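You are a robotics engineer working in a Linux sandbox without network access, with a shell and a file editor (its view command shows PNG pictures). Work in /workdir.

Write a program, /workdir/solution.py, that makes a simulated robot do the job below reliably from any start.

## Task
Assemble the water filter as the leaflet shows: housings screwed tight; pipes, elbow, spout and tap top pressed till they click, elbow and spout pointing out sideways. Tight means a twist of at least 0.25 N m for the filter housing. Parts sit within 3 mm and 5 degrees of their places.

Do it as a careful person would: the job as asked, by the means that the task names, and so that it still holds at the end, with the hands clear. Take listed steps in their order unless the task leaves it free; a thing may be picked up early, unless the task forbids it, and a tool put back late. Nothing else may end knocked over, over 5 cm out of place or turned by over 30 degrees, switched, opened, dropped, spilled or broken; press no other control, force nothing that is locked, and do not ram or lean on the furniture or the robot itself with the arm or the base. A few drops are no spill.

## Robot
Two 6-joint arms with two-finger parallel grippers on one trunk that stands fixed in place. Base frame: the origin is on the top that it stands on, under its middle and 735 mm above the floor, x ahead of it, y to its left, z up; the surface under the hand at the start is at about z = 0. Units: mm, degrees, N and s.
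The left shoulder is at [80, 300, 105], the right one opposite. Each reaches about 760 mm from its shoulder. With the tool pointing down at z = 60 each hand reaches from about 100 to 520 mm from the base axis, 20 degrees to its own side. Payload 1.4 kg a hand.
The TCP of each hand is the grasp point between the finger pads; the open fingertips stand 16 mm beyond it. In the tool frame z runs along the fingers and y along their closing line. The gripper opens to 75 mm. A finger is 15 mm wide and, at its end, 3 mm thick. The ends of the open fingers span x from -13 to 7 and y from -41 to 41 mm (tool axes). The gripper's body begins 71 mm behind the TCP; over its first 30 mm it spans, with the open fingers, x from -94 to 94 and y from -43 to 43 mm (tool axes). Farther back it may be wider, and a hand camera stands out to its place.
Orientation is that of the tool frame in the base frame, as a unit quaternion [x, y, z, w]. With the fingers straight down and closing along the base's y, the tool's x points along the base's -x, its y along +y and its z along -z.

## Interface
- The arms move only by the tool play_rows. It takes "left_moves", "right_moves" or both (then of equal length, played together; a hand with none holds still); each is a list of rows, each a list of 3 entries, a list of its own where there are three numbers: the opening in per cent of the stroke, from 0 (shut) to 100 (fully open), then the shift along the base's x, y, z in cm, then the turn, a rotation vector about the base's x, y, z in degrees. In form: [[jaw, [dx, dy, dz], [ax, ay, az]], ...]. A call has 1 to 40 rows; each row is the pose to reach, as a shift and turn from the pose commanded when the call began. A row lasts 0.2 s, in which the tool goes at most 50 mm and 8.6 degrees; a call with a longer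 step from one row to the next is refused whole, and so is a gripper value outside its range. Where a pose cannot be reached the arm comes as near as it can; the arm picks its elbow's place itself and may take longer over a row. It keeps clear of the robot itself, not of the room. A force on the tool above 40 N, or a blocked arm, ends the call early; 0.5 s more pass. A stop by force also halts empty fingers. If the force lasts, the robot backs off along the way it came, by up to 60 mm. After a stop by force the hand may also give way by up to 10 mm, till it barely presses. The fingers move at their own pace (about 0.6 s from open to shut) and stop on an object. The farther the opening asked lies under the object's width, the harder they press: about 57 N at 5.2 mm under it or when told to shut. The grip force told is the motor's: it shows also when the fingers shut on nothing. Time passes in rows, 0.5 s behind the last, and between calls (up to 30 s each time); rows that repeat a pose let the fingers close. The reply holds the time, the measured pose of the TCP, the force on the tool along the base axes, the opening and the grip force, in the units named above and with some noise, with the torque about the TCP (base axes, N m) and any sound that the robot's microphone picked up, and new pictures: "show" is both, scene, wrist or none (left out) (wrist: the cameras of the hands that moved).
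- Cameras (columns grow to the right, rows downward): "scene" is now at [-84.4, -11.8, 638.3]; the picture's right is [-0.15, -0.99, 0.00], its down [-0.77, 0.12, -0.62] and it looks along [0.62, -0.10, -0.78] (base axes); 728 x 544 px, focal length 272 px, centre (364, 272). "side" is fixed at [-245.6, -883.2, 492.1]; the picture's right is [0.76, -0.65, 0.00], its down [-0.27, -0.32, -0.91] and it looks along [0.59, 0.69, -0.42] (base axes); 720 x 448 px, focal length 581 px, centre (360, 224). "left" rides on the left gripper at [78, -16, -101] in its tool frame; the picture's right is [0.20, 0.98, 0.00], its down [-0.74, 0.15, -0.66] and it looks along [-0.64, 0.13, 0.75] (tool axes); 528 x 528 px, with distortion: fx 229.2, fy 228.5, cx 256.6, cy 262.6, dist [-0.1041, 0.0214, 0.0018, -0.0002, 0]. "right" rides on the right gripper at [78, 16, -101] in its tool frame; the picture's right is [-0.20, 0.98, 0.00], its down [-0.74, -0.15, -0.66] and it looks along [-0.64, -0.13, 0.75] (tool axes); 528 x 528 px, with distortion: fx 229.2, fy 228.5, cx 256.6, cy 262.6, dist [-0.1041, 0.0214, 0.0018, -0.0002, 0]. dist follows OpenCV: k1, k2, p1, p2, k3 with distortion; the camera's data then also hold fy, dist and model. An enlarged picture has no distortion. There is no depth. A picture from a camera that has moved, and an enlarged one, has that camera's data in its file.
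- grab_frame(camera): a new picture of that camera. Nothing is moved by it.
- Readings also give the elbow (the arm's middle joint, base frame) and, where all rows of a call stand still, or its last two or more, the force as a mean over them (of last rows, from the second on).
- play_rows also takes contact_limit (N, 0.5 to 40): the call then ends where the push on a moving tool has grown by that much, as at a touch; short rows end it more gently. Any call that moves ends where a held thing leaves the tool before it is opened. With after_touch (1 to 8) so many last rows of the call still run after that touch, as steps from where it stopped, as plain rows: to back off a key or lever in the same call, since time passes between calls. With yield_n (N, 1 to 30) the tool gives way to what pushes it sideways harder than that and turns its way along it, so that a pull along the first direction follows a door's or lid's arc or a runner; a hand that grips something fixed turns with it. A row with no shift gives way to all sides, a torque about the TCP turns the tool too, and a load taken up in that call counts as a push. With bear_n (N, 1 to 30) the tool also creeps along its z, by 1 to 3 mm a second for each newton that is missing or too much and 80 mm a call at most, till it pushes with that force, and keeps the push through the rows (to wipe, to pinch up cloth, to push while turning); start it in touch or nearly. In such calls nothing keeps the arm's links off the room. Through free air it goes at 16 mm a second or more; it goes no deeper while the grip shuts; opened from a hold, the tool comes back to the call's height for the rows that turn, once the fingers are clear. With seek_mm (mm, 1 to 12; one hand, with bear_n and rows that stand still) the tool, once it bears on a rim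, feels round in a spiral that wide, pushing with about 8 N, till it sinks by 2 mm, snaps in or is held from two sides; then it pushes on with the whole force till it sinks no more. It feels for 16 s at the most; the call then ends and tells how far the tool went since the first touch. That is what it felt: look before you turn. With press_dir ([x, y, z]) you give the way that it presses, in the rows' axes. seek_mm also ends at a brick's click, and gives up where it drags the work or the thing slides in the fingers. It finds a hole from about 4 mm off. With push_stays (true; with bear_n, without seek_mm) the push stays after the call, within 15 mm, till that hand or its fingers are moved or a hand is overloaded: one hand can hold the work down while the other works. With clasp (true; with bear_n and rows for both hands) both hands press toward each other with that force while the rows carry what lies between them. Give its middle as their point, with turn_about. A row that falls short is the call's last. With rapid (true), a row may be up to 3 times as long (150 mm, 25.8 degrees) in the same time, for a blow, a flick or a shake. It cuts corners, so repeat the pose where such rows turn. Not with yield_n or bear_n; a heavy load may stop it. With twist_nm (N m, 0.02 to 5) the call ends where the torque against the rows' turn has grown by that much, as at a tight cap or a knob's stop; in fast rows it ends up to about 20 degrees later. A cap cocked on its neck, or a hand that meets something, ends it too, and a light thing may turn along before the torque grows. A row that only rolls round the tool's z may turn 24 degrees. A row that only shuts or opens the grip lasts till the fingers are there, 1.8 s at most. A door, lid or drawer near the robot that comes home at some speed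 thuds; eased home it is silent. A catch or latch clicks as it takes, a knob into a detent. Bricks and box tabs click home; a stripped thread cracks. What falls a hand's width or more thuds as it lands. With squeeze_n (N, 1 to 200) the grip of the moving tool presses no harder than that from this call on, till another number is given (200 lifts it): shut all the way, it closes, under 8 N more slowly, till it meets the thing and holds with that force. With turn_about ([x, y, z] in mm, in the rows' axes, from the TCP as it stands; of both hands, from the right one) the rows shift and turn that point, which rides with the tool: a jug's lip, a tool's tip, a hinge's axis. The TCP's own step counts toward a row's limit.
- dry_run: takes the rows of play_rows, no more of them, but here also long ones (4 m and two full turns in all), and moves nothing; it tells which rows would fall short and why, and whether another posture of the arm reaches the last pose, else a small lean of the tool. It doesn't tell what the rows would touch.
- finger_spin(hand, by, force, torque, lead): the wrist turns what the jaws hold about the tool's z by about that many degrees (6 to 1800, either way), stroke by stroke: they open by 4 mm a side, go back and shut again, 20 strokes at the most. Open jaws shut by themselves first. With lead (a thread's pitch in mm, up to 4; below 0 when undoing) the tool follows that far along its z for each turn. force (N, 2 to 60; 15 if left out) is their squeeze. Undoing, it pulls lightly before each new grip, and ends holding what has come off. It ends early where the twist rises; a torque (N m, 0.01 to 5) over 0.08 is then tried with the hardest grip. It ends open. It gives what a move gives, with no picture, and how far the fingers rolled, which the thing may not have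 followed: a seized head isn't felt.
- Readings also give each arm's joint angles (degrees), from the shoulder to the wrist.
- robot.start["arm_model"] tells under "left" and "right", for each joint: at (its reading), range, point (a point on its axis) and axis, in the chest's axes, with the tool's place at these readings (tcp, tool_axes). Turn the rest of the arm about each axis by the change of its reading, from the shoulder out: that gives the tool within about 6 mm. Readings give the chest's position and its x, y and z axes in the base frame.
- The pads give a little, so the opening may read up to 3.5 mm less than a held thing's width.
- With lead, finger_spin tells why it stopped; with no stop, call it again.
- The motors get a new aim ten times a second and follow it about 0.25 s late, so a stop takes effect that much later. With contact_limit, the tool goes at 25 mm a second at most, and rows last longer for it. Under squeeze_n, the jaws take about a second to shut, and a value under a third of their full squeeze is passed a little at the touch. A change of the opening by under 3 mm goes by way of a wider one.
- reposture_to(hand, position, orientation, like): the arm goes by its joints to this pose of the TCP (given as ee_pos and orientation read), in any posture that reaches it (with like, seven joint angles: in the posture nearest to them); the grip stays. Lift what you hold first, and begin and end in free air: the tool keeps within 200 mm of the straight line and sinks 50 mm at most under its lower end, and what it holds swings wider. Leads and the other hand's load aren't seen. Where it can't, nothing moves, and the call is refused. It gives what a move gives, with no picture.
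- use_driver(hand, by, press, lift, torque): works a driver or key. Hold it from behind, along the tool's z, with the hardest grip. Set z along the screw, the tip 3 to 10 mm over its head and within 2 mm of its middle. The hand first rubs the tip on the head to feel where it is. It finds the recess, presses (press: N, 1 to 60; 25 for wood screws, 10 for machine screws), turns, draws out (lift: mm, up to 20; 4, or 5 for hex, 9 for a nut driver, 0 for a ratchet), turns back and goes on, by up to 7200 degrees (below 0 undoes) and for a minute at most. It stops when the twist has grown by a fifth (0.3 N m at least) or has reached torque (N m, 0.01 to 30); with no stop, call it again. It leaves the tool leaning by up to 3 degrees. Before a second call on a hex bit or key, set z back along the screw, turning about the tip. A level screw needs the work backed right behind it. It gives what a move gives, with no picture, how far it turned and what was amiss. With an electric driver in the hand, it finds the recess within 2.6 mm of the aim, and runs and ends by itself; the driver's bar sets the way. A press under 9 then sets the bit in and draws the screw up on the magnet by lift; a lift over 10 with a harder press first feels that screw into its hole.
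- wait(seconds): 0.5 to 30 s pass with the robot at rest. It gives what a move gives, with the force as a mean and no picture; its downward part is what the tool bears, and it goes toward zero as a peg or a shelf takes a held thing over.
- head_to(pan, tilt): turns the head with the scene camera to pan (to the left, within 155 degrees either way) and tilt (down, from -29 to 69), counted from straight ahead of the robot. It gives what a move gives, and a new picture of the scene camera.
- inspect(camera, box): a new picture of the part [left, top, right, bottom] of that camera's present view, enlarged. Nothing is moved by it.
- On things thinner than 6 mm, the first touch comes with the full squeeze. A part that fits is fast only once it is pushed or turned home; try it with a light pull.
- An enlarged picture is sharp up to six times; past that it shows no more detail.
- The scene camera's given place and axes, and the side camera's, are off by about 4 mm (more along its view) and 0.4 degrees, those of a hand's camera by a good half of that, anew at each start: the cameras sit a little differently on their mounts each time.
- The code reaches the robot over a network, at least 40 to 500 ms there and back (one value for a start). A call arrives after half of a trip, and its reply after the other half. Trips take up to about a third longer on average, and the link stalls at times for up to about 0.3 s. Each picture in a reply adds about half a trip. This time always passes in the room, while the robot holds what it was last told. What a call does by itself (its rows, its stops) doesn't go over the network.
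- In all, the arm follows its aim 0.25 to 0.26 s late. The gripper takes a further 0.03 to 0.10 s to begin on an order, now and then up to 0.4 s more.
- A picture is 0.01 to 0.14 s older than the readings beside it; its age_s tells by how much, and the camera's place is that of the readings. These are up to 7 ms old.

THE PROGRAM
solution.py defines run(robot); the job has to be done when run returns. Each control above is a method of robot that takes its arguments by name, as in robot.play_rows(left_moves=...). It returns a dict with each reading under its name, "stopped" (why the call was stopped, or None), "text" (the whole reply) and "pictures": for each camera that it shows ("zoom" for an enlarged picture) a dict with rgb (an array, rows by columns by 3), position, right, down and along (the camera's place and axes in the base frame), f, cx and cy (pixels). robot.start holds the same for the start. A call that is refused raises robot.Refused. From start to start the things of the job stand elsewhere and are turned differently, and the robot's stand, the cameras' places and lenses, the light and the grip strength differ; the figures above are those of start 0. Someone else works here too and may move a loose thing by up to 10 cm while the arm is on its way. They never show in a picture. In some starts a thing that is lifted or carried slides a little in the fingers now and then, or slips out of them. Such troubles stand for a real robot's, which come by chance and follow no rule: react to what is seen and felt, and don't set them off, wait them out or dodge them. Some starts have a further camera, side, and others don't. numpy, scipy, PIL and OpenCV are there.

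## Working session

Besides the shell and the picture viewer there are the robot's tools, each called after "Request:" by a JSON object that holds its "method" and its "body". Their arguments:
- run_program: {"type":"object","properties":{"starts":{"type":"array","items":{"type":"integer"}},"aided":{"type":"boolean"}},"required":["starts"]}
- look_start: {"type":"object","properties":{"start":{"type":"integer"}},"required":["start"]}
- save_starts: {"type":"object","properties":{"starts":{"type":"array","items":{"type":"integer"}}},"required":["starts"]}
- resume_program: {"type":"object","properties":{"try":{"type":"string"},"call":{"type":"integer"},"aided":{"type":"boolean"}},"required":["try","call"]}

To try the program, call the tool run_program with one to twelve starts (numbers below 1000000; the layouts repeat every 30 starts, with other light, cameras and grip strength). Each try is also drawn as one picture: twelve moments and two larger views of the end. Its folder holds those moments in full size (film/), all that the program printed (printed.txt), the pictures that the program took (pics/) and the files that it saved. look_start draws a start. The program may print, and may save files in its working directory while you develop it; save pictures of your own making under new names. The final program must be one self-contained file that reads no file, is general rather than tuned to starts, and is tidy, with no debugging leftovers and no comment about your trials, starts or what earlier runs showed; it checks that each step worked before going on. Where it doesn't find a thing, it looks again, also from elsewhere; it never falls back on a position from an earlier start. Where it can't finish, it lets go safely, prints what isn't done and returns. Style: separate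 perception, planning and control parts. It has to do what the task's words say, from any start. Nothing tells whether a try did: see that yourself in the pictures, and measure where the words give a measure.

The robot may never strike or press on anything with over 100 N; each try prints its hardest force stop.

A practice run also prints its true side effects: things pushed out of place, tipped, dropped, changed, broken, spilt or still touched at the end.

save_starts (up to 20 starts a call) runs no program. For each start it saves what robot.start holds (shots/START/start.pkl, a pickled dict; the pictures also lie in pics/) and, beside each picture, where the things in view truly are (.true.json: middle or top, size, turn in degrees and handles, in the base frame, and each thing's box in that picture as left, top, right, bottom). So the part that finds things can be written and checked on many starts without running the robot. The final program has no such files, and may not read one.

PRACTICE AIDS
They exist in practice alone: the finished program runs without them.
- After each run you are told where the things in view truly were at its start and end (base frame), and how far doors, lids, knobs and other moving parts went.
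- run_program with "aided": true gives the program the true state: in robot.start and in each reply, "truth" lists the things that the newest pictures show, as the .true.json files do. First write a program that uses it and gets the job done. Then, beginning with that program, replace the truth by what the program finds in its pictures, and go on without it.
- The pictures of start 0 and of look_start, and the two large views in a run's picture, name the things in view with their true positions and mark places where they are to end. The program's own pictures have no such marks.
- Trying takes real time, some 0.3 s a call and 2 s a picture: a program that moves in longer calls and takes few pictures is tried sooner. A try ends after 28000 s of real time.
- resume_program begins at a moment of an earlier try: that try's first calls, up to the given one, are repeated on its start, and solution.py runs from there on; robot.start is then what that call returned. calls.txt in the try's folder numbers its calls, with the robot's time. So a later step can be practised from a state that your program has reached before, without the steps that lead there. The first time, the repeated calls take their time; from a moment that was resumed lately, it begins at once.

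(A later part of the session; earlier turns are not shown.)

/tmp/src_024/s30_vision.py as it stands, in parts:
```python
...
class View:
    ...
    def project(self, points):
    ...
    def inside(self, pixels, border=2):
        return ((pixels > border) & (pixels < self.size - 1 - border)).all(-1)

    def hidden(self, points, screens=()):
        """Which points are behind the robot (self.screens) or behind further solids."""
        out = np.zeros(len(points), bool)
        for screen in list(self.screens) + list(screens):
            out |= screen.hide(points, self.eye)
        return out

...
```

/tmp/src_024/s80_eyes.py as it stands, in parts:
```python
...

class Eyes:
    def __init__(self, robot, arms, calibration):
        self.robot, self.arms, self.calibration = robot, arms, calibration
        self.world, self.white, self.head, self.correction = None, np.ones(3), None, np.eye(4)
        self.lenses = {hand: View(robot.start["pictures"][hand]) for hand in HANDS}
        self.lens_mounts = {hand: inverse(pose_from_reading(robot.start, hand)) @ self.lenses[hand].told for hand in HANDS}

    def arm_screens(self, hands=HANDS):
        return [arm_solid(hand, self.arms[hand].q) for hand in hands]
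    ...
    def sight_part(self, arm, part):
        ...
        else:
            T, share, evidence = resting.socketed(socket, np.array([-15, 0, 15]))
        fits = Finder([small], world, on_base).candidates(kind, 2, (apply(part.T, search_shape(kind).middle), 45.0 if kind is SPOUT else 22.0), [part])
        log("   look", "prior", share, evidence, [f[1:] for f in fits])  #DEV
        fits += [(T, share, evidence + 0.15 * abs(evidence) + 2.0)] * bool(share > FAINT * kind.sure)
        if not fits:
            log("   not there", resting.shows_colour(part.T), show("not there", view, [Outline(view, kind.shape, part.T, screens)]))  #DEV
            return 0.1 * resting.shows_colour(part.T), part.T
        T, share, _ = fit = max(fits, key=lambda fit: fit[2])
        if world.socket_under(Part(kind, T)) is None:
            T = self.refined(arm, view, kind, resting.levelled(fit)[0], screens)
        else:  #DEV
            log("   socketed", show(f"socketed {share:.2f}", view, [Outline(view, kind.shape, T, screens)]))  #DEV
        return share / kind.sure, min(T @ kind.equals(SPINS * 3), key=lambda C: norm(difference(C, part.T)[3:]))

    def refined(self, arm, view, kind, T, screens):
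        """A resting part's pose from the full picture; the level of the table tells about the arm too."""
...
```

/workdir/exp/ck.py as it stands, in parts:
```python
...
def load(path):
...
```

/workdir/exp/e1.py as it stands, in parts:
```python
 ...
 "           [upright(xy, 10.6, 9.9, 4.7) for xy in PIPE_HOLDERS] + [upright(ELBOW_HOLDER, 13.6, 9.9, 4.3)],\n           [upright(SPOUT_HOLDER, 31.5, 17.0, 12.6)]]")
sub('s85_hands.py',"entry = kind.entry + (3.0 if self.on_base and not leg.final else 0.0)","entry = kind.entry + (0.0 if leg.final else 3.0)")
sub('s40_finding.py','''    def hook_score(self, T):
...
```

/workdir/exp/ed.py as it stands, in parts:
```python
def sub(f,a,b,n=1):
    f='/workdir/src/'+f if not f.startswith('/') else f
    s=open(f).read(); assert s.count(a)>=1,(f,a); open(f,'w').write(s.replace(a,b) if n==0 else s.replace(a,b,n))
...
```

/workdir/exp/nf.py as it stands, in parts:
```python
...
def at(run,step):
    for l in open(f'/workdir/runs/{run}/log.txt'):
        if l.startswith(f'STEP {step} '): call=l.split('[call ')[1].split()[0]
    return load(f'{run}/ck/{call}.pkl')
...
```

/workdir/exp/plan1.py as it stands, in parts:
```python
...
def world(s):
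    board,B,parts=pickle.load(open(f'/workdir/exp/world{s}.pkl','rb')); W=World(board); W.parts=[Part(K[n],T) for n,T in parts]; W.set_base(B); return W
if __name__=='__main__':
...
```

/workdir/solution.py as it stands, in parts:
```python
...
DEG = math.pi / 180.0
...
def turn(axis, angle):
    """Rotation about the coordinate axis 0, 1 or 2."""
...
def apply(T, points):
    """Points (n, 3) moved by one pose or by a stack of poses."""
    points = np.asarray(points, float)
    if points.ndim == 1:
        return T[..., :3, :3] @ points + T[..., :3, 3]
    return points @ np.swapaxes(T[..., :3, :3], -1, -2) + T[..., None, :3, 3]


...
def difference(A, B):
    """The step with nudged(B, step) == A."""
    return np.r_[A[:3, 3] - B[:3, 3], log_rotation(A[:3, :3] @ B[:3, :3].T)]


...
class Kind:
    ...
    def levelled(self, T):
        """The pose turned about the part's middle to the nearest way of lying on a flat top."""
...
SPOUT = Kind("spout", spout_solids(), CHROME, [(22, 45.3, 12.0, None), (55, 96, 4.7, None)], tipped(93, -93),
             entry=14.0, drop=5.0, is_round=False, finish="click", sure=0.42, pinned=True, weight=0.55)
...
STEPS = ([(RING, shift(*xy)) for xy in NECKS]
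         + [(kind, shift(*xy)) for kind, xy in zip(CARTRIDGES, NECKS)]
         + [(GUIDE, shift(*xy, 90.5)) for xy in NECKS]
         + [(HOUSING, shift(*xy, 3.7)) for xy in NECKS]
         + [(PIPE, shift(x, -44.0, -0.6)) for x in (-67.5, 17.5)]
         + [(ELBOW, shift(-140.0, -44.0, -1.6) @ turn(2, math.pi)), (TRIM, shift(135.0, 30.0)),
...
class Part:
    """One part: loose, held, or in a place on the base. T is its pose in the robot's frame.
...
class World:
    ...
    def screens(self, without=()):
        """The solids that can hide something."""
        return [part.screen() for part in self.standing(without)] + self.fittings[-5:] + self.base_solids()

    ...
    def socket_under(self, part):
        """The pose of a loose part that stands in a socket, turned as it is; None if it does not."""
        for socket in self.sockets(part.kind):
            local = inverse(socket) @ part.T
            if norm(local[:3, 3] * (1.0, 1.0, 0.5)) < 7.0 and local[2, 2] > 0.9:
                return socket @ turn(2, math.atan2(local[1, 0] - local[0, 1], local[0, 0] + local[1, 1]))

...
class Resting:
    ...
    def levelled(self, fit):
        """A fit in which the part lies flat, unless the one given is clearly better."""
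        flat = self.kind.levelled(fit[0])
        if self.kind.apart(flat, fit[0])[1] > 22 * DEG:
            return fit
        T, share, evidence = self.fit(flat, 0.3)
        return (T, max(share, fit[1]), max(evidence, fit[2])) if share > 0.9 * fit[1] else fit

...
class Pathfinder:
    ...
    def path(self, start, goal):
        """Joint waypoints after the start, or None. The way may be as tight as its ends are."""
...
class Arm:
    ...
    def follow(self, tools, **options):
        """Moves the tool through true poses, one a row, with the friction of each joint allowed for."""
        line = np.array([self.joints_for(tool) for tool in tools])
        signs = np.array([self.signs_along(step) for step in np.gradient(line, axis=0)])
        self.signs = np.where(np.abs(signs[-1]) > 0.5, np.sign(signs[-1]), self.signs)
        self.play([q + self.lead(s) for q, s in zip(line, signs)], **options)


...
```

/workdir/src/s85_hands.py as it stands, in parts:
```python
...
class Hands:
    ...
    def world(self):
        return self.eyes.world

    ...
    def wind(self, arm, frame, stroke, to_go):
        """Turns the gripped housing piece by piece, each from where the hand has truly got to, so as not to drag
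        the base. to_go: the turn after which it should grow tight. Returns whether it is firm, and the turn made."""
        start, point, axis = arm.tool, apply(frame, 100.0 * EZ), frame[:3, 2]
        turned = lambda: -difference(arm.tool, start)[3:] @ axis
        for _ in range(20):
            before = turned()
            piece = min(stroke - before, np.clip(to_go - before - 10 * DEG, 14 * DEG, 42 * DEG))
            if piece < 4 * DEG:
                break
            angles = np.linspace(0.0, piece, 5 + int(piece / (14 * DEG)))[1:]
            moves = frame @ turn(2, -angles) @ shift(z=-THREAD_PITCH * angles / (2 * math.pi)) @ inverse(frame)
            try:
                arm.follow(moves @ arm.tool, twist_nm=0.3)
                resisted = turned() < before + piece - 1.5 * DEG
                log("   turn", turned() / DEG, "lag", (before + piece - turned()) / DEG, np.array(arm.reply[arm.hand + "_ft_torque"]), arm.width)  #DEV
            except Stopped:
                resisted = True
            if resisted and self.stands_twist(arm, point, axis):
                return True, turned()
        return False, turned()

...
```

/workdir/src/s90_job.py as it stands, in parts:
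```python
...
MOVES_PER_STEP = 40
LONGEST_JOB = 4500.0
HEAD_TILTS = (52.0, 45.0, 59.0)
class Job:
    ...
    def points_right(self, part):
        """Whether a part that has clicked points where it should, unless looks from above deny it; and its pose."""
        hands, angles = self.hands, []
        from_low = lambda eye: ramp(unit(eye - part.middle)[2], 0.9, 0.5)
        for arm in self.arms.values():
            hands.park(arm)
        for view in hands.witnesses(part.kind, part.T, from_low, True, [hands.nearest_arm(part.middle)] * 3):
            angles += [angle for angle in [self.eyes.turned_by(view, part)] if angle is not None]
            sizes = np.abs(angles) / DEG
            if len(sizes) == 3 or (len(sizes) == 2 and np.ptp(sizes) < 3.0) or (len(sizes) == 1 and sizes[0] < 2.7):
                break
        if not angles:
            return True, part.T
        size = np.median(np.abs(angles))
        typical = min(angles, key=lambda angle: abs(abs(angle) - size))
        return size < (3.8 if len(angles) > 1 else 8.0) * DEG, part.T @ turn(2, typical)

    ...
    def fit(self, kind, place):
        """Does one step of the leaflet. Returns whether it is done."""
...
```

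View /workdir/v/m.png

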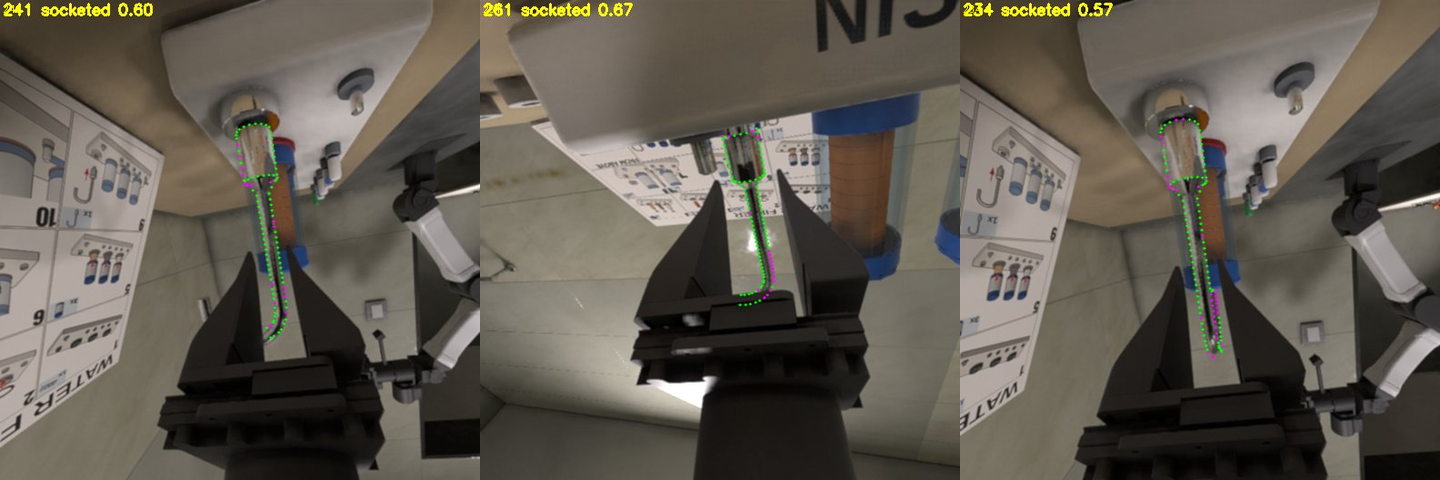

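```bash
cd /workdir; cp -r src /tmp/src_025; cat > /tmp/e4.py <<'EOF'
import sys; sys.path.insert(0,'/workdir/exp')
from ed import *
sub('s80_eyes.py','''        T, share, _ = fit = max(fits, key=lambda fit: fit[2])
        if world.socket_under(Part(kind, T)) is None:
            T = self.refined(arm, view, kind, resting.levelled(fit)[0], screens)
        else:  #DEV
''','''        T, share, _ = fit = max(fits, key=lambda fit: fit[2])
        if world.socket_under(Part(kind, T)) is None:
            T = self.refined(arm, view, kind, resting.levelled(fit)[0], screens)
        elif kind is SPOUT and socket is not None and not shows_hook(view, part.T, screens):
            T = T @ turn(2, difference(part.T, T)[3:] @ T[:3, 2])
        else:  #DEV
''')
sub('s80_eyes.py','''class Eyes''','''def shows_hook(view, T, screens):
    """Whether enough of the spout's hook is in sight to tell where it points."""
    hook = apply(T, SPOUT.hull[SPOUT.hull[:, 0] > 25.0])
    return np.mean(view.inside(view.project(hook), 2) & ~view.hidden(hook, screens)) > 0.5


class Eyes''')
sub('s90_job.py','(3.8 if len(angles) > 1 else 8.0)','(3.8 if len(angles) > 1 else 5.0)')
sub('s85_hands.py','''            try:
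                arm.follow(moves @ arm.tool, twist_nm=0.3)
''','''            try:
                arm.follow(moves @ arm.tool, twist_nm=0.3 if to_go - before - piece < 25 * DEG else 0.6)
''')
sub('s90_job.py','LONGEST_JOB = 4500.0','LONGEST_JOB = 2350.0')
EOF
python3 /tmp/e4.py; python3 build.py final; sed -n '/    def hidden/,/^$/p;/    def wrist_view/,/^$/p' src/s30_vision.py src/s80_eyes.py; cd exp; cat > sm.py <<'EOF'
from tb import *
import importlib.util, builtins, dis, types
job=at('025_start48',16); W=job.world; arm=job.arms['right']; E=job.eyes
T=W.base@STEPS[16][1]; B=T@turn(2,0.6); print('yaw left',difference(T,B@turn(2,difference(T,B)[3:]@B[:3,2]))[3:]/DEG)
import copy; v=copy.copy(E.head); print('head shows hook',shows_hook(v,T,W.screens()))
spec=importlib.util.spec_from_file_location('sol','/workdir/solution.py'); m=importlib.util.module_from_spec(spec); spec.loader.exec_module(m)
def names(c):
    for i in dis.get_instructions(c):
        if i.opname=='LOAD_GLOBAL': yield i.argval
    for k in c.co_consts:
        if isinstance(k,types.CodeType): yield from names(k)
print('undefined',{n for n in names(compile(open('/workdir/solution.py').read(),'s','exec')) if not hasattr(m,n) and not hasattr(builtins,n)})
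EOF
timeout 60 python3 sm.py; grep -h "#DEV" ../src/s*.py | grep -v "^\s*log(\|^from " | cut -c1-140; grep -c "open(\|devlog\|pickle" ../solution.py
```

```text
3640 lines
    def hidden(self, points, screens=()):
        """Which points are behind the robot (self.screens) or behind further solids."""
        out = np.zeros(len(points), bool)
        for screen in list(self.screens) + list(screens):
            out |= screen.hide(points, self.eye)
        return out

    def wrist_view(self, arm, point=None, radius=0.0):
        """A picture from the hand: all of it, or enlarged round a point."""
        hand, lens = arm.hand, self.lenses[arm.hand]
        if point is None:
            reply = self.robot.grab_frame(camera=hand)
        else:
            lens.T = arm.camera_frame @ self.lens_mounts[hand]
            half = np.clip(radius / lens.pixel_size(point), 70.0, lens.size.min() / 2 - 1)
            centre = lens.project(point).clip(half, lens.size - half)
            reply = self.robot.inspect(camera=hand, box=[int(v) for v in (*(centre - half), *(centre + half))])
        if hand + "_ee_pos" in reply:
            arm.note(reply)
        view = View(reply["pictures"][hand if point is None else "zoom"], self.white)
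        self.calibration.move_on(hand, arm.q)
        self.place(view, arm)
        return view

yaw left [-0.  0.  0.]
head shows hook True
undefined set()
import time  #DEV
                part.share = share  #DEV
        self.reply = reply  #DEV
        else:  #DEV
        if len(fits) > 2: log("   slipped?", [f[0] for f in fits])  #DEV
        d = difference(inverse(frame) @ seen @ pivot, grip @ pivot); log("   held", share, d[:3], d[3:] / DEG, show(f"held {share:.2f}", vie
        N = seen @ inverse(pivot); d = difference(N, T); log("   TWICE", kind.name[:5], own, second, "along", d[:3] @ depth, self.world.base
        zs, zT = self.sight_near(view, part, (0.3, 0.3, 4.0), (0.3, 0.3, 3.0), seen)  #DEV
        off = lambda T: np.r_[self.world.base[:3, :3].T @ (apply(T, kind.shape.middle) - part.middle), kind.apart(T, part.T)[1] / DEG]  #DEV
0
```

Request:
{"method": "run_program", "body": {"starts": [78,120,121,122,124,125]}}

```text
start 78: the program ran to its end; ended at 1492 s after 708 calls; force stops 0; side effects: none; picture: runs/026_start78/film.png
truly, at the start (base frame, mm): filter base middle [374.0, 13.0, 43.0], turned -89.0 degrees; red seal ring middle [270.0, -223.0, 23.0], turned -90.0 degrees; white sediment cartridge middle [194.0, 510.0, 18.0], turned 3.0 degrees; grey top guide middle [324.0, 406.0, 24.0], turned 151.0 degrees; red seal ring middle [270.0, -308.0, 23.0], turned -90.0 degrees; black carbon cartridge middle [545.0, 112.0, 62.0], turned 83.0 degrees; grey top guide middle [171.0, 93.0, 12.0], turned -4.0 degrees; red seal ring middle [270.0, -393.0, 23.0], turned -90.0 degrees; orange resin cartridge middle [199.0, 228.0, 50.0], turned 41.0 degrees; grey top guide middle [265.0, 79.0, 24.0], turned 113.0 degrees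; chrome trim ring middle [450.0, -279.0, 18.0], turned 71.0 degrees; filter housing middle [458.0, 451.0, 72.0], turned -49.0 degrees; filter housing middle [461.0, 236.0, 72.0], turned 26.0 degrees; filter housing middle [174.0, 365.0, 60.0], turned 168.0 degrees; blue link pipe middle [181.0, -242.0, 18.0], turned 157.0 degrees; blue link pipe middle [177.0, -373.0, 18.0], turned -40.0 degrees
truly, at the end (base frame, mm): filter base middle [374.0, 13.0, 43.0], turned -90.0 degrees; red seal ring middle [400.0, 38.0, 49.0], turned -129.0 degrees; white sediment cartridge middle [400.0, 124.0, 97.0], turned 135.0 degrees; red seal ring middle [400.0, 124.0, 49.0], turned -104.0 degrees; black carbon cartridge middle [401.0, 38.0, 97.0], turned 24.0 degrees; grey top guide middle [401.0, -47.0, 149.0], turned -79.0 degrees; red seal ring middle [401.0, -48.0, 49.0], turned -45.0 degrees; orange resin cartridge middle [402.0, -47.0, 97.0], turned -33.0 degrees; grey top guide middle [400.0, 39.0, 149.0], turned 69.0 degrees; chrome trim ring middle [405.0, -121.0, 53.0], turned 86.0 degrees; filter housing middle [401.0, 39.0, 111.0], turned -75.0 degrees; filter housing middle [400.0, 124.0, 111.0], turned -42.0 degrees; filter housing middle [401.0, -46.0, 111.0], turned 88.0 degrees; blue link pipe middle [329.0, 80.0, 65.0], turned -88.0 degrees; blue link pipe middle [330.0, -5.0, 65.0], turned 91.0 degrees; green inlet elbow middle [329.0, 162.0, 66.0], turned -90.0 degrees
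The water filter is assembled.

start 120: the program ran to its end; ended at 1594 s after 756 calls; force stops 0; side effects: none; picture: runs/026_start120/film.png
truly, at the start (base frame, mm): filter base middle [315.0, -148.0, 41.0], turned 166.0 degrees; red seal ring middle [270.0, -323.0, 23.0], turned -90.0 degrees; white sediment cartridge middle [452.0, 213.0, 62.0], turned 124.0 degrees; grey top guide middle [196.0, 301.0, 11.0], turned -64.0 degrees; red seal ring middle [270.0, -408.0, 23.0], turned -90.0 degrees; black carbon cartridge middle [175.0, 109.0, 50.0], turned -141.0 degrees; grey top guide middle [228.0, 382.0, 12.0], turned -88.0 degrees; red seal ring middle [270.0, -493.0, 23.0], turned -90.0 degrees; orange resin cartridge middle [164.0, 183.0, 18.0], turned -91.0 degrees; grey top guide middle [412.0, 109.0, 24.0], turned -165.0 degrees; chrome trim ring middle [311.0, -578.0, 6.0], turned -103.0 degrees; filter housing middle [310.0, 79.0, 72.0], turned -174.0 degrees; filter housing middle [176.0, 16.0, 60.0], turned 172.0 degrees; filter housing middle [412.0, 396.0, 60.0], turned 68.0 degrees; blue link pipe middle [175.0, -310.0, 18.0], turned -145.0 degrees; blue link pipe middle [175.0, -418.0, 18.0], turned 58.0 degrees
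truly, at the end (base frame, mm): filter base middle [309.0, -148.0, 41.0], turned 165.0 degrees; red seal ring middle [408.0, -202.0, 49.0], turned 179.0 degrees; white sediment cartridge middle [407.0, -202.0, 97.0], turned 78.0 degrees; grey top guide middle [242.0, -159.0, 146.0], turned 138.0 degrees; red seal ring middle [243.0, -159.0, 47.0], turned 45.0 degrees; black carbon cartridge middle [325.0, -181.0, 96.0], turned -168.0 degrees; grey top guide middle [324.0, -181.0, 147.0], turned 163.0 degrees; red seal ring middle [325.0, -179.0, 48.0], turned -151.0 degrees; orange resin cartridge middle [243.0, -159.0, 94.0], turned 121.0 degrees; chrome trim ring middle [170.0, -143.0, 49.0], turned 76.0 degrees; filter housing middle [325.0, -180.0, 110.0], turned 118.0 degrees; filter housing middle [407.0, -202.0, 111.0], turned 134.0 degrees; filter housing middle [243.0, -159.0, 109.0], turned -14.0 degrees; blue link pipe middle [303.0, -101.0, 63.0], turned -15.0 degrees; blue link pipe middle [385.0, -123.0, 64.0], turned 167.0 degrees; green inlet elbow middle [464.0, -143.0, 67.0], turned 165.0 degrees
The water filter is assembled.

start 121: the program ran to its end; ended at 1977 s after 905 calls; force stops 0; side effects: none; picture: runs/026_start121/film.png
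truly, at the start (base frame, mm): filter base middle [350.0, 102.0, 43.0], turned -90.0 degrees; red seal ring middle [270.0, -123.0, 23.0], turned -90.0 degrees; white sediment cartridge middle [231.0, 523.0, 62.0], turned 135.0 degrees; grey top guide middle [222.0, 321.0, 24.0], turned 90.0 degrees; red seal ring middle [270.0, -208.0, 23.0], turned -90.0 degrees; black carbon cartridge middle [524.0, 209.0, 62.0], turned -4.0 degrees; grey top guide middle [176.0, 217.0, 12.0], turned 104.0 degrees; red seal ring middle [270.0, -293.0, 23.0], turned -90.0 degrees; orange resin cartridge middle [196.0, 439.0, 50.0], turned -143.0 degrees; grey top guide middle [397.0, 493.0, 24.0], turned 118.0 degrees; chrome trim ring middle [481.0, 28.0, 18.0], turned 151.0 degrees; filter housing middle [407.0, 591.0, 60.0], turned 45.0 degrees; filter housing middle [505.0, 515.0, 72.0], turned -100.0 degrees; filter housing middle [513.0, 278.0, 72.0], turned -77.0 degrees; blue link pipe middle [191.0, 171.0, 18.0], turned -131.0 degrees; blue link pipe middle [332.0, -150.0, 24.0], turned 17.0 degrees
truly, at the end (base frame, mm): filter base middle [350.0, 103.0, 43.0], turned -90.0 degrees; red seal ring middle [376.0, 213.0, 49.0], turned -121.0 degrees; white sediment cartridge middle [377.0, 213.0, 97.0], turned 90.0 degrees; grey top guide middle [376.0, 213.0, 149.0], turned 31.0 degrees; red seal ring middle [377.0, 128.0, 49.0], turned -31.0 degrees; black carbon cartridge middle [377.0, 129.0, 97.0], turned -97.0 degrees; grey top guide middle [377.0, 128.0, 149.0], turned 70.0 degrees; red seal ring middle [378.0, 43.0, 49.0], turned -16.0 degrees; orange resin cartridge middle [378.0, 43.0, 97.0], turned -175.0 degrees; grey top guide middle [377.0, 43.0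, 149.0], turned 55.0 degrees; chrome trim ring middle [381.0, -32.0, 53.0], turned 180.0 degrees; filter housing middle [377.0, 213.0, 111.0], turned -63.0 degrees; filter housing middle [377.0, 43.0, 111.0], turned -132.0 degrees; filter housing middle [377.0, 128.0, 111.0], turned -76.0 degrees; blue link pipe middle [306.0, 170.0, 65.0], turned -90.0 degrees; blue link pipe middle [306.0, 85.0, 65.0], turned -91.0 degrees
The water filter is assembled.

start 122: the program ran to its end; ended at 1513 s after 717 calls; force stops 0; side effects: none; picture: runs/026_start122/film.png
truly, at the start (base frame, mm): filter base middle [350.0, 102.0, 43.0], turned -90.0 degrees; red seal ring middle [270.0, -123.0, 23.0], turned -90.0 degrees; white sediment cartridge middle [541.0, 506.0, 62.0], turned -109.0 degrees; grey top guide middle [338.0, 464.0, 24.0], turned 71.0 degrees; red seal ring middle [270.0, -208.0, 23.0], turned -90.0 degrees; black carbon cartridge middle [228.0, 129.0, 62.0], turned -123.0 degrees; grey top guide middle [226.0, 213.0, 24.0], turned -158.0 degrees; red seal ring middle [270.0, -293.0, 23.0], turned -90.0 degrees; orange resin cartridge middle [152.0, 415.0, 18.0], turned 90.0 degrees; grey top guide middle [443.0, 593.0, 12.0], turned -28.0 degrees; chrome trim ring middle [464.0, -305.0, 18.0], turned -170.0 degrees; filter housing middle [188.0, 339.0, 60.0], turned -23.0 degrees; filter housing middle [537.0, 195.0, 72.0], turned 128.0 degrees; filter housing middle [535.0, 423.0, 72.0], turned -173.0 degrees; blue link pipe middle [188.0, -150.0, 18.0], turned 125.0 degrees; blue link pipe middle [434.0, -239.0, 30.0], turned 7.0 degrees
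truly, at the end (base frame, mm): filter base middle [347.0, 101.0, 43.0], turned -91.0 degrees; red seal ring middle [376.0, 210.0, 49.0], turned -32.0 degrees; white sediment cartridge middle [377.0, 211.0, 97.0], turned -171.0 degrees; grey top guide middle [372.0, 40.0, 149.0], turned 113.0 degrees; red seal ring middle [373.0, 40.0, 49.0], turned -2.0 degrees; black carbon cartridge middle [375.0, 126.0, 97.0], turned 162.0 degrees; grey top guide middle [377.0, 211.0, 149.0], turned -162.0 degrees; red seal ring middle [373.0, 126.0, 49.0], turned -122.0 degrees; orange resin cartridge middle [373.0, 40.0, 97.0], turned 43.0 degrees; chrome trim ring middle [373.0, -34.0, 53.0], turned -142.0 degrees; filter housing middle [372.0, 41.0, 111.0], turned -107.0 degrees; filter housing middle [376.0, 211.0, 111.0], turned 109.0 degrees; filter housing middle [374.0, 126.0, 111.0], turned 163.0 degrees; blue link pipe middle [302.0, 85.0, 65.0], turned -91.0 degrees; blue link pipe middle [304.0, 170.0, 65.0], turned -91.0 degrees; green inlet elbow middle [306.0, 252.0, 66.0], turned -91.0 degrees
The water filter is assembled.

start 124: the program ran to its end; ended at 2058 s after 797 calls; force stops 0; side effects: none; picture: runs/026_start124/film.png
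truly, at the start (base frame, mm): filter base middle [350.0, -98.0, 43.0], turned -90.0 degrees; red seal ring middle [270.0, -323.0, 23.0], turned -90.0 degrees; white sediment cartridge middle [191.0, 316.0, 50.0], turned 174.0 degrees; grey top guide middle [329.0, 369.0, 11.0], turned 21.0 degrees; red seal ring middle [270.0, -408.0, 23.0], turned -90.0 degrees; black carbon cartridge middle [470.0, -172.0, 62.0], turned -138.0 degrees; grey top guide middle [167.0, 94.0, 12.0], turned 3.0 degrees; red seal ring middle [270.0, -499.0, 37.0], turned -91.0 degrees; orange resin cartridge middle [151.0, 171.0, 18.0], turned -88.0 degrees; grey top guide middle [254.0, 325.0, 23.0], turned -126.0 degrees; chrome trim ring middle [371.0, -554.0, 16.0], turned 102.0 degrees; filter housing middle [504.0, 271.0, 72.0], turned -167.0 degrees; filter housing middle [512.0, 22.0, 72.0], turned 51.0 degrees; filter housing middle [436.0, 169.0, 72.0], turned -54.0 degrees; blue link pipe middle [494.0, -524.0, 30.0], turned -72.0 degrees; blue link pipe middle [267.0, -588.0, 18.0], turned 170.0 degrees
truly, at the end (base frame, mm): filter base middle [349.0, -97.0, 43.0], turned -90.0 degrees; red seal ring middle [375.0, 13.0, 49.0], turned 30.0 degrees; white sediment cartridge middle [375.0, 13.0, 97.0], turned 85.0 degrees; grey top guide middle [375.0, -72.0, 149.0], turned -107.0 degrees; red seal ring middle [375.0, -73.0, 49.0], turned -119.0 degrees; black carbon cartridge middle [375.0, -72.0, 97.0], turned -108.0 degrees; grey top guide middle [377.0, -157.0, 149.0], turned -176.0 degrees; red seal ring middle [376.0, -158.0, 49.0], turned 87.0 degrees; orange resin cartridge middle [377.0, -157.0, 97.0], turned 49.0 degrees; grey top guide middle [375.0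, 12.0, 149.0], turned 124.0 degrees; chrome trim ring middle [380.0, -232.0, 53.0], turned 102.0 degrees; filter housing middle [376.0, -157.0, 111.0], turned 124.0 degrees; filter housing middle [376.0, -72.0, 111.0], turned 13.0 degrees; filter housing middle [375.0, 13.0, 111.0], turned -93.0 degrees; blue link pipe middle [305.0, -115.0, 65.0], turned 91.0 degrees; blue link pipe middle [305.0, -30.0, 65.0], turned -88.0 degrees
The water filter is assembled.

start 125: the program ran to its end; ended at 1458 s after 691 calls; force stops 0; side effects: none; picture: runs/026_start125/film.png
truly, at the start (base frame, mm): filter base middle [350.0, 202.0, 43.0], turned -90.0 degrees; red seal ring middle [270.0, -23.0, 23.0], turned -90.0 degrees; white sediment cartridge middle [502.0, 588.0, 62.0], turned -48.0 degrees; grey top guide middle [214.0, 663.0, 12.0], turned 91.0 degrees; red seal ring middle [270.0, -108.0, 23.0], turned -90.0 degrees; black carbon cartridge middle [358.0, 674.0, 50.0], turned -24.0 degrees; grey top guide middle [505.0, 479.0, 24.0], turned -40.0 degrees; red seal ring middle [270.0, -193.0, 23.0], turned -90.0 degrees; orange resin cartridge middle [383.0, 547.0, 62.0], turned 93.0 degrees; grey top guide middle [187.0, 298.0, 12.0], turned -92.0 degrees; chrome trim ring middle [380.0, -284.0, 6.0], turned 45.0 degrees; filter housing middle [473.0, 314.0, 72.0], turned -59.0 degrees; filter housing middle [140.0, 561.0, 28.0], turned 92.0 degrees; filter housing middle [431.0, 632.0, 72.0], turned -94.0 degrees; blue link pipe middle [460.0, 85.0, 30.0], turned -14.0 degrees; blue link pipe middle [174.0, 45.0, 18.0], turned 105.0 degrees
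truly, at the end (base frame, mm): filter base middle [346.0, 202.0, 43.0], turned -91.0 degrees; red seal ring middle [375.0, 311.0, 49.0], turned 89.0 degrees; white sediment cartridge middle [375.0, 312.0, 97.0], turned -170.0 degrees; grey top guide middle [375.0, 312.0, 149.0], turned -8.0 degrees; red seal ring middle [374.0, 226.0, 49.0], turned 0.0 degrees; black carbon cartridge middle [374.0, 226.0, 97.0], turned -102.0 degrees; red seal ring middle [371.0, 142.0, 49.0], turned -75.0 degrees; orange resin cartridge middle [373.0, 142.0, 97.0], turned 2.0 degrees; grey top guide middle [372.0, 142.0, 149.0], turned -167.0 degrees; chrome trim ring middle [373.0, 67.0, 53.0], turned 134.0 degrees; filter housing middle [376.0, 312.0, 111.0], turned -37.0 degrees; filter housing middle [374.0, 227.0, 111.0], turned 175.0 degrees; filter housing middle [372.0, 142.0, 111.0], turned -148.0 degrees; blue link pipe middle [302.0, 186.0, 65.0], turned -93.0 degrees; blue link pipe middle [304.0, 271.0, 65.0], turned -91.0 degrees; green inlet elbow middle [306.0, 353.0, 66.0], turned -92.0 degrees
The water filter is assembled.
```

```bash
cd /workdir; cp solution.py /tmp/solution_026.py; cp -r src /tmp/src_026; ls runs/026_start78/film | tail -5; python3 - <<'EOF'
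from PIL import Image
import glob
print(Image.open('runs/026_start78/film.png').size)
for f in sorted(glob.glob('runs/026_start78/film/*'))[-3:]: print(f,Image.open(f).size)
EOF
grep -il "thud\|crack" runs/025*/log.txt runs/026*/calls.txt; grep -h "LOST\|thud" runs/025*/log.txt | head; tail -3 runs/026_start78/calls.txt | cut -c1-200; grep -h TROUBLE runs/025_start{56,52,54,59}/log.txt | cut -c1-90; grep -h TRUTH runs/025_start{56,52,54,59}/log.txt | cut -c1-620; awk 'length>130' solution.py | wc -l
```

```text
07_722s.png
08_890s.png
09_1044s.png
10_1293s.png
11_1492s.png
(1280, 1000)
runs/026_start78/film/09_1044s.png (640, 400)
runs/026_start78/film/10_1293s.png (640, 400)
runs/026_start78/film/11_1492s.png (640, 400)
  LOST spout 0.10
  LOST spout 0.10
706 1483.6 s play_rows
707 1491.5 s play_rows
708 1492.3 s reposture_to
 TROUBLE the link pipe has moved in the fingers [call 563 t 1157 cpu 67 mem 334]
 TROUBLE the link pipe has moved in the fingers [call 583 t 1180 cpu 68 mem 334]
 TROUBLE the left arm fell short of a pose [call 640 t 1292 cpu 88 mem 334]
 TROUBLE the right arm was stopped: stopped in row 10 (right hand): the held thing left th
 TROUBLE the link pipe has moved in the fingers [call 628 t 1319 cpu 86 mem 334]
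 TROUBLE the right arm fell short of a pose [call 816 t 1736 cpu 144 mem 495]
 TROUBLE the link pipe has come loose again [call 581 t 1228 cpu 81 mem 328]
14
```

View /workdir/runs/026_start78/film.png

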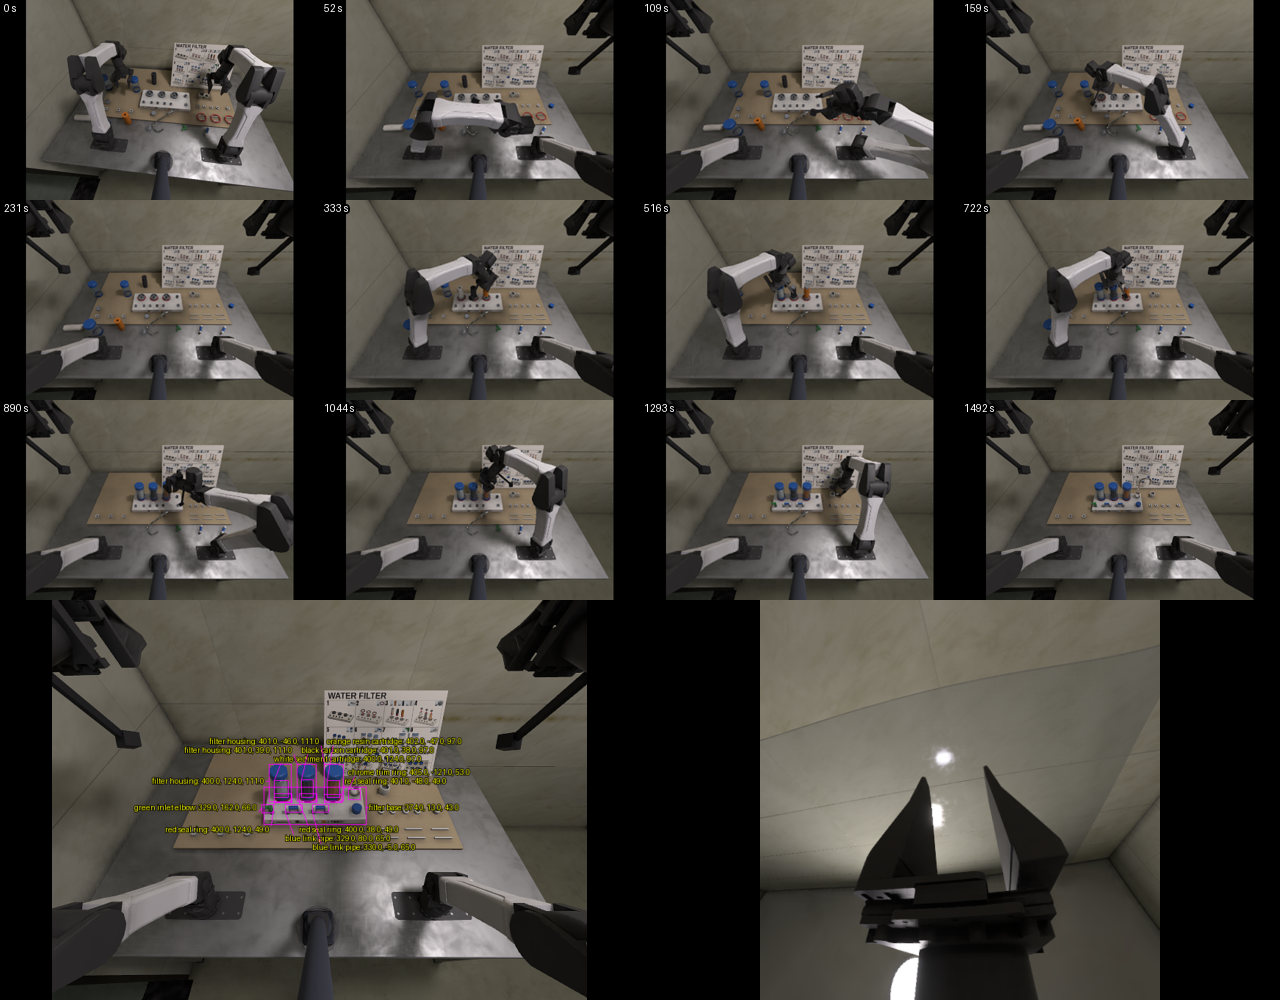

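```bash
cd /workdir; grep -l LOST runs/025*/log.txt; grep -c LOST runs/025*/log.txt | grep -v ":0"; grep -B8 -A4 LOST runs/025_start56/log.txt | grep -v glide | cut -c1-130 | head -16; python3 - <<'EOF'
import glob,json,os
from PIL import Image, ImageDraw
S=[78,120,121,122,124,125]; W=Image.new('RGB',(6*320,640))
for i,s in enumerate(S):
    fs=sorted(glob.glob(f'runs/026_start{s}/pics/*.png')+glob.glob(f'runs/026_start{s}/pics/*.jpg'),key=lambda f:int(os.path.basename(f).split('_')[0]))
    head=[]
    for f in fs:
        j=json.load(open(f.rsplit('.',1)[0]+'.json')) if os.path.exists(f.rsplit('.',1)[0]+'.json') else {}
        if 'zoom' in f and j.get('position',[0,0,0])[2]>600 and j['position'][0]<0: head.append(f)
    print(s,len(fs),[os.path.basename(f) for f in head[-3:]],os.path.basename(fs[-1]))
    for k,f in enumerate((head or fs)[-2:]):
        im=Image.open(f).convert('RGB'); im.thumbnail((320,320)); ImageDraw.Draw(im).text((2,2),f'{s} {os.path.basename(f)}',fill='yellow'); W.paste(im,(320*i,320*k))
W.save('v/m.png')
EOF
awk 'length>130 {print NR": "$0}' solution.py
```

```text
runs/025_start56/log.txt
runs/025_start63/log.txt
runs/025_start56/log.txt:1
runs/025_start63/log.txt:1
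   examined spout (1.53) moved [-0.33 0.91 2.69] 0.86
   gripped 8.90 of 9.40
   held 0.50 [0.48 1.13 -1.09] [-0.65 -1.08 -0.72] #208
  onward 2.55 final [438.6 48.5 45.8] [-0.00 -0.00 1.00]
   TEXT 735 (stopped in row 10 (right hand): the held thing left the tool; the commanded pose is now the measured one)
 TROUBLE the right arm was stopped: stopped in row 10 (right hand): the held thing left the tool; the commanded pose is now the me
  LOST spout 0.10
   base by head 2.94
   tiles #209
survey (tap[431,-288,10]0.72 spou[257,-362,9]0.57) missing ()
   sight 0.65 chi 1 [-1.61 0.14 -0.34] [-0.44 0.16 0.19] #217
78 140 ['623_zoom.png', '661_zoom.png', '745_zoom.png'] 757_zoom.png
120 144 ['757_zoom.png', '780_zoom.png', '790_zoom.png'] 801_zoom.png
121 204 ['941_zoom.png', '942_zoom.png', '943_zoom.png'] 955_zoom.png
122 158 ['721_zoom.png', '722_zoom.png', '747_zoom.png'] 764_zoom.png
124 169 ['763_zoom.png', '792_zoom.png', '836_zoom.png'] 848_zoom.png
125 147 ['686_zoom.png', '687_zoom.png', '716_zoom.png'] 734_zoom.png
1357:             trust *= np.interp(min(found[outline.local[:, 2] < 53.0].sum(), found[outline.local[:, 0] > 8.0].sum()), (12, 40), (0.55, 1))
1490:             refuted = sum(k is kind and norm(point - part.middle) < max(15.0, 0.6 * kind.shape.reach) for k, point in world.refuted)
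1999:         extra = seating_cost(hand, kind, place @ poses @ grasps.T[ids], place) + overhang_cost(hand, kind, grasps, around.slack[0])[ids]
2058:         takes = {hand: (self.first[hand].by_grasp() if self.first else self.start[hand]) + self.grasps[hand].cost for hand in HANDS}
2088:         poses[:, 2, 3] += 2.0 + np.maximum(4.0 - floor_gaps(hand, poses @ grasps.T[-1], np.full(len(poses), grasps.width[-1])), 0.0)
2208:         return 0.4 + max(length / 230.0, np.abs(a - b).max() / 0.7) + low / 90.0 + length / 12.0 * np.mean(ramp(gaps, 22.0, 0.0) ** 2)
2421:             loads = np.cumsum([0.0] + [max(row_load(*pair), np.abs(b - a).max() / (144 * DEG), 1e-6) for pair in zip(poses, poses[1:])])
2580:         return [arm_solid(arm.hand, arm.q + kinematics.offsets).subset(slice(-1)).moved(kinematics.footing)] + self.finger_screens(arm)
2595:         return [self.scene_zoom(tile + (board[0, 3] + x, board[1, 3] + y, 0)) for y in (470, 157, -157, -470) for x in (-125, 130)]
2730:             T, share, evidence = resting.fit(nudged_onto_edges(small, kind.shape, part.T, screens, 12.0), 8.0, ((5.0, 3.0), (2.0, 1.0)))
2733:         fits = Finder([small], world, on_base).candidates(kind, 2, (apply(part.T, search_shape(kind).middle), 45.0 if kind is SPOUT else 22.0), [part])
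3049:             routers = (Router(self.world, self.arms, part, place, favour=(arm.hand, before), slack=leg.slack + more) for more in (0.0, 1.5))
3277:             if self.offset()[2] < kind.drop + (-1.0 if kind is HOUSING else 1.0) or self.push(3.0 if kind is SPOUT else 5.0, 1.5) < 0.5:
3600:             self.hands.search(Survey(self.world, self.eyes.head, True), list(missing_parts(self.world)), lambda: missing() <= allowed)
```

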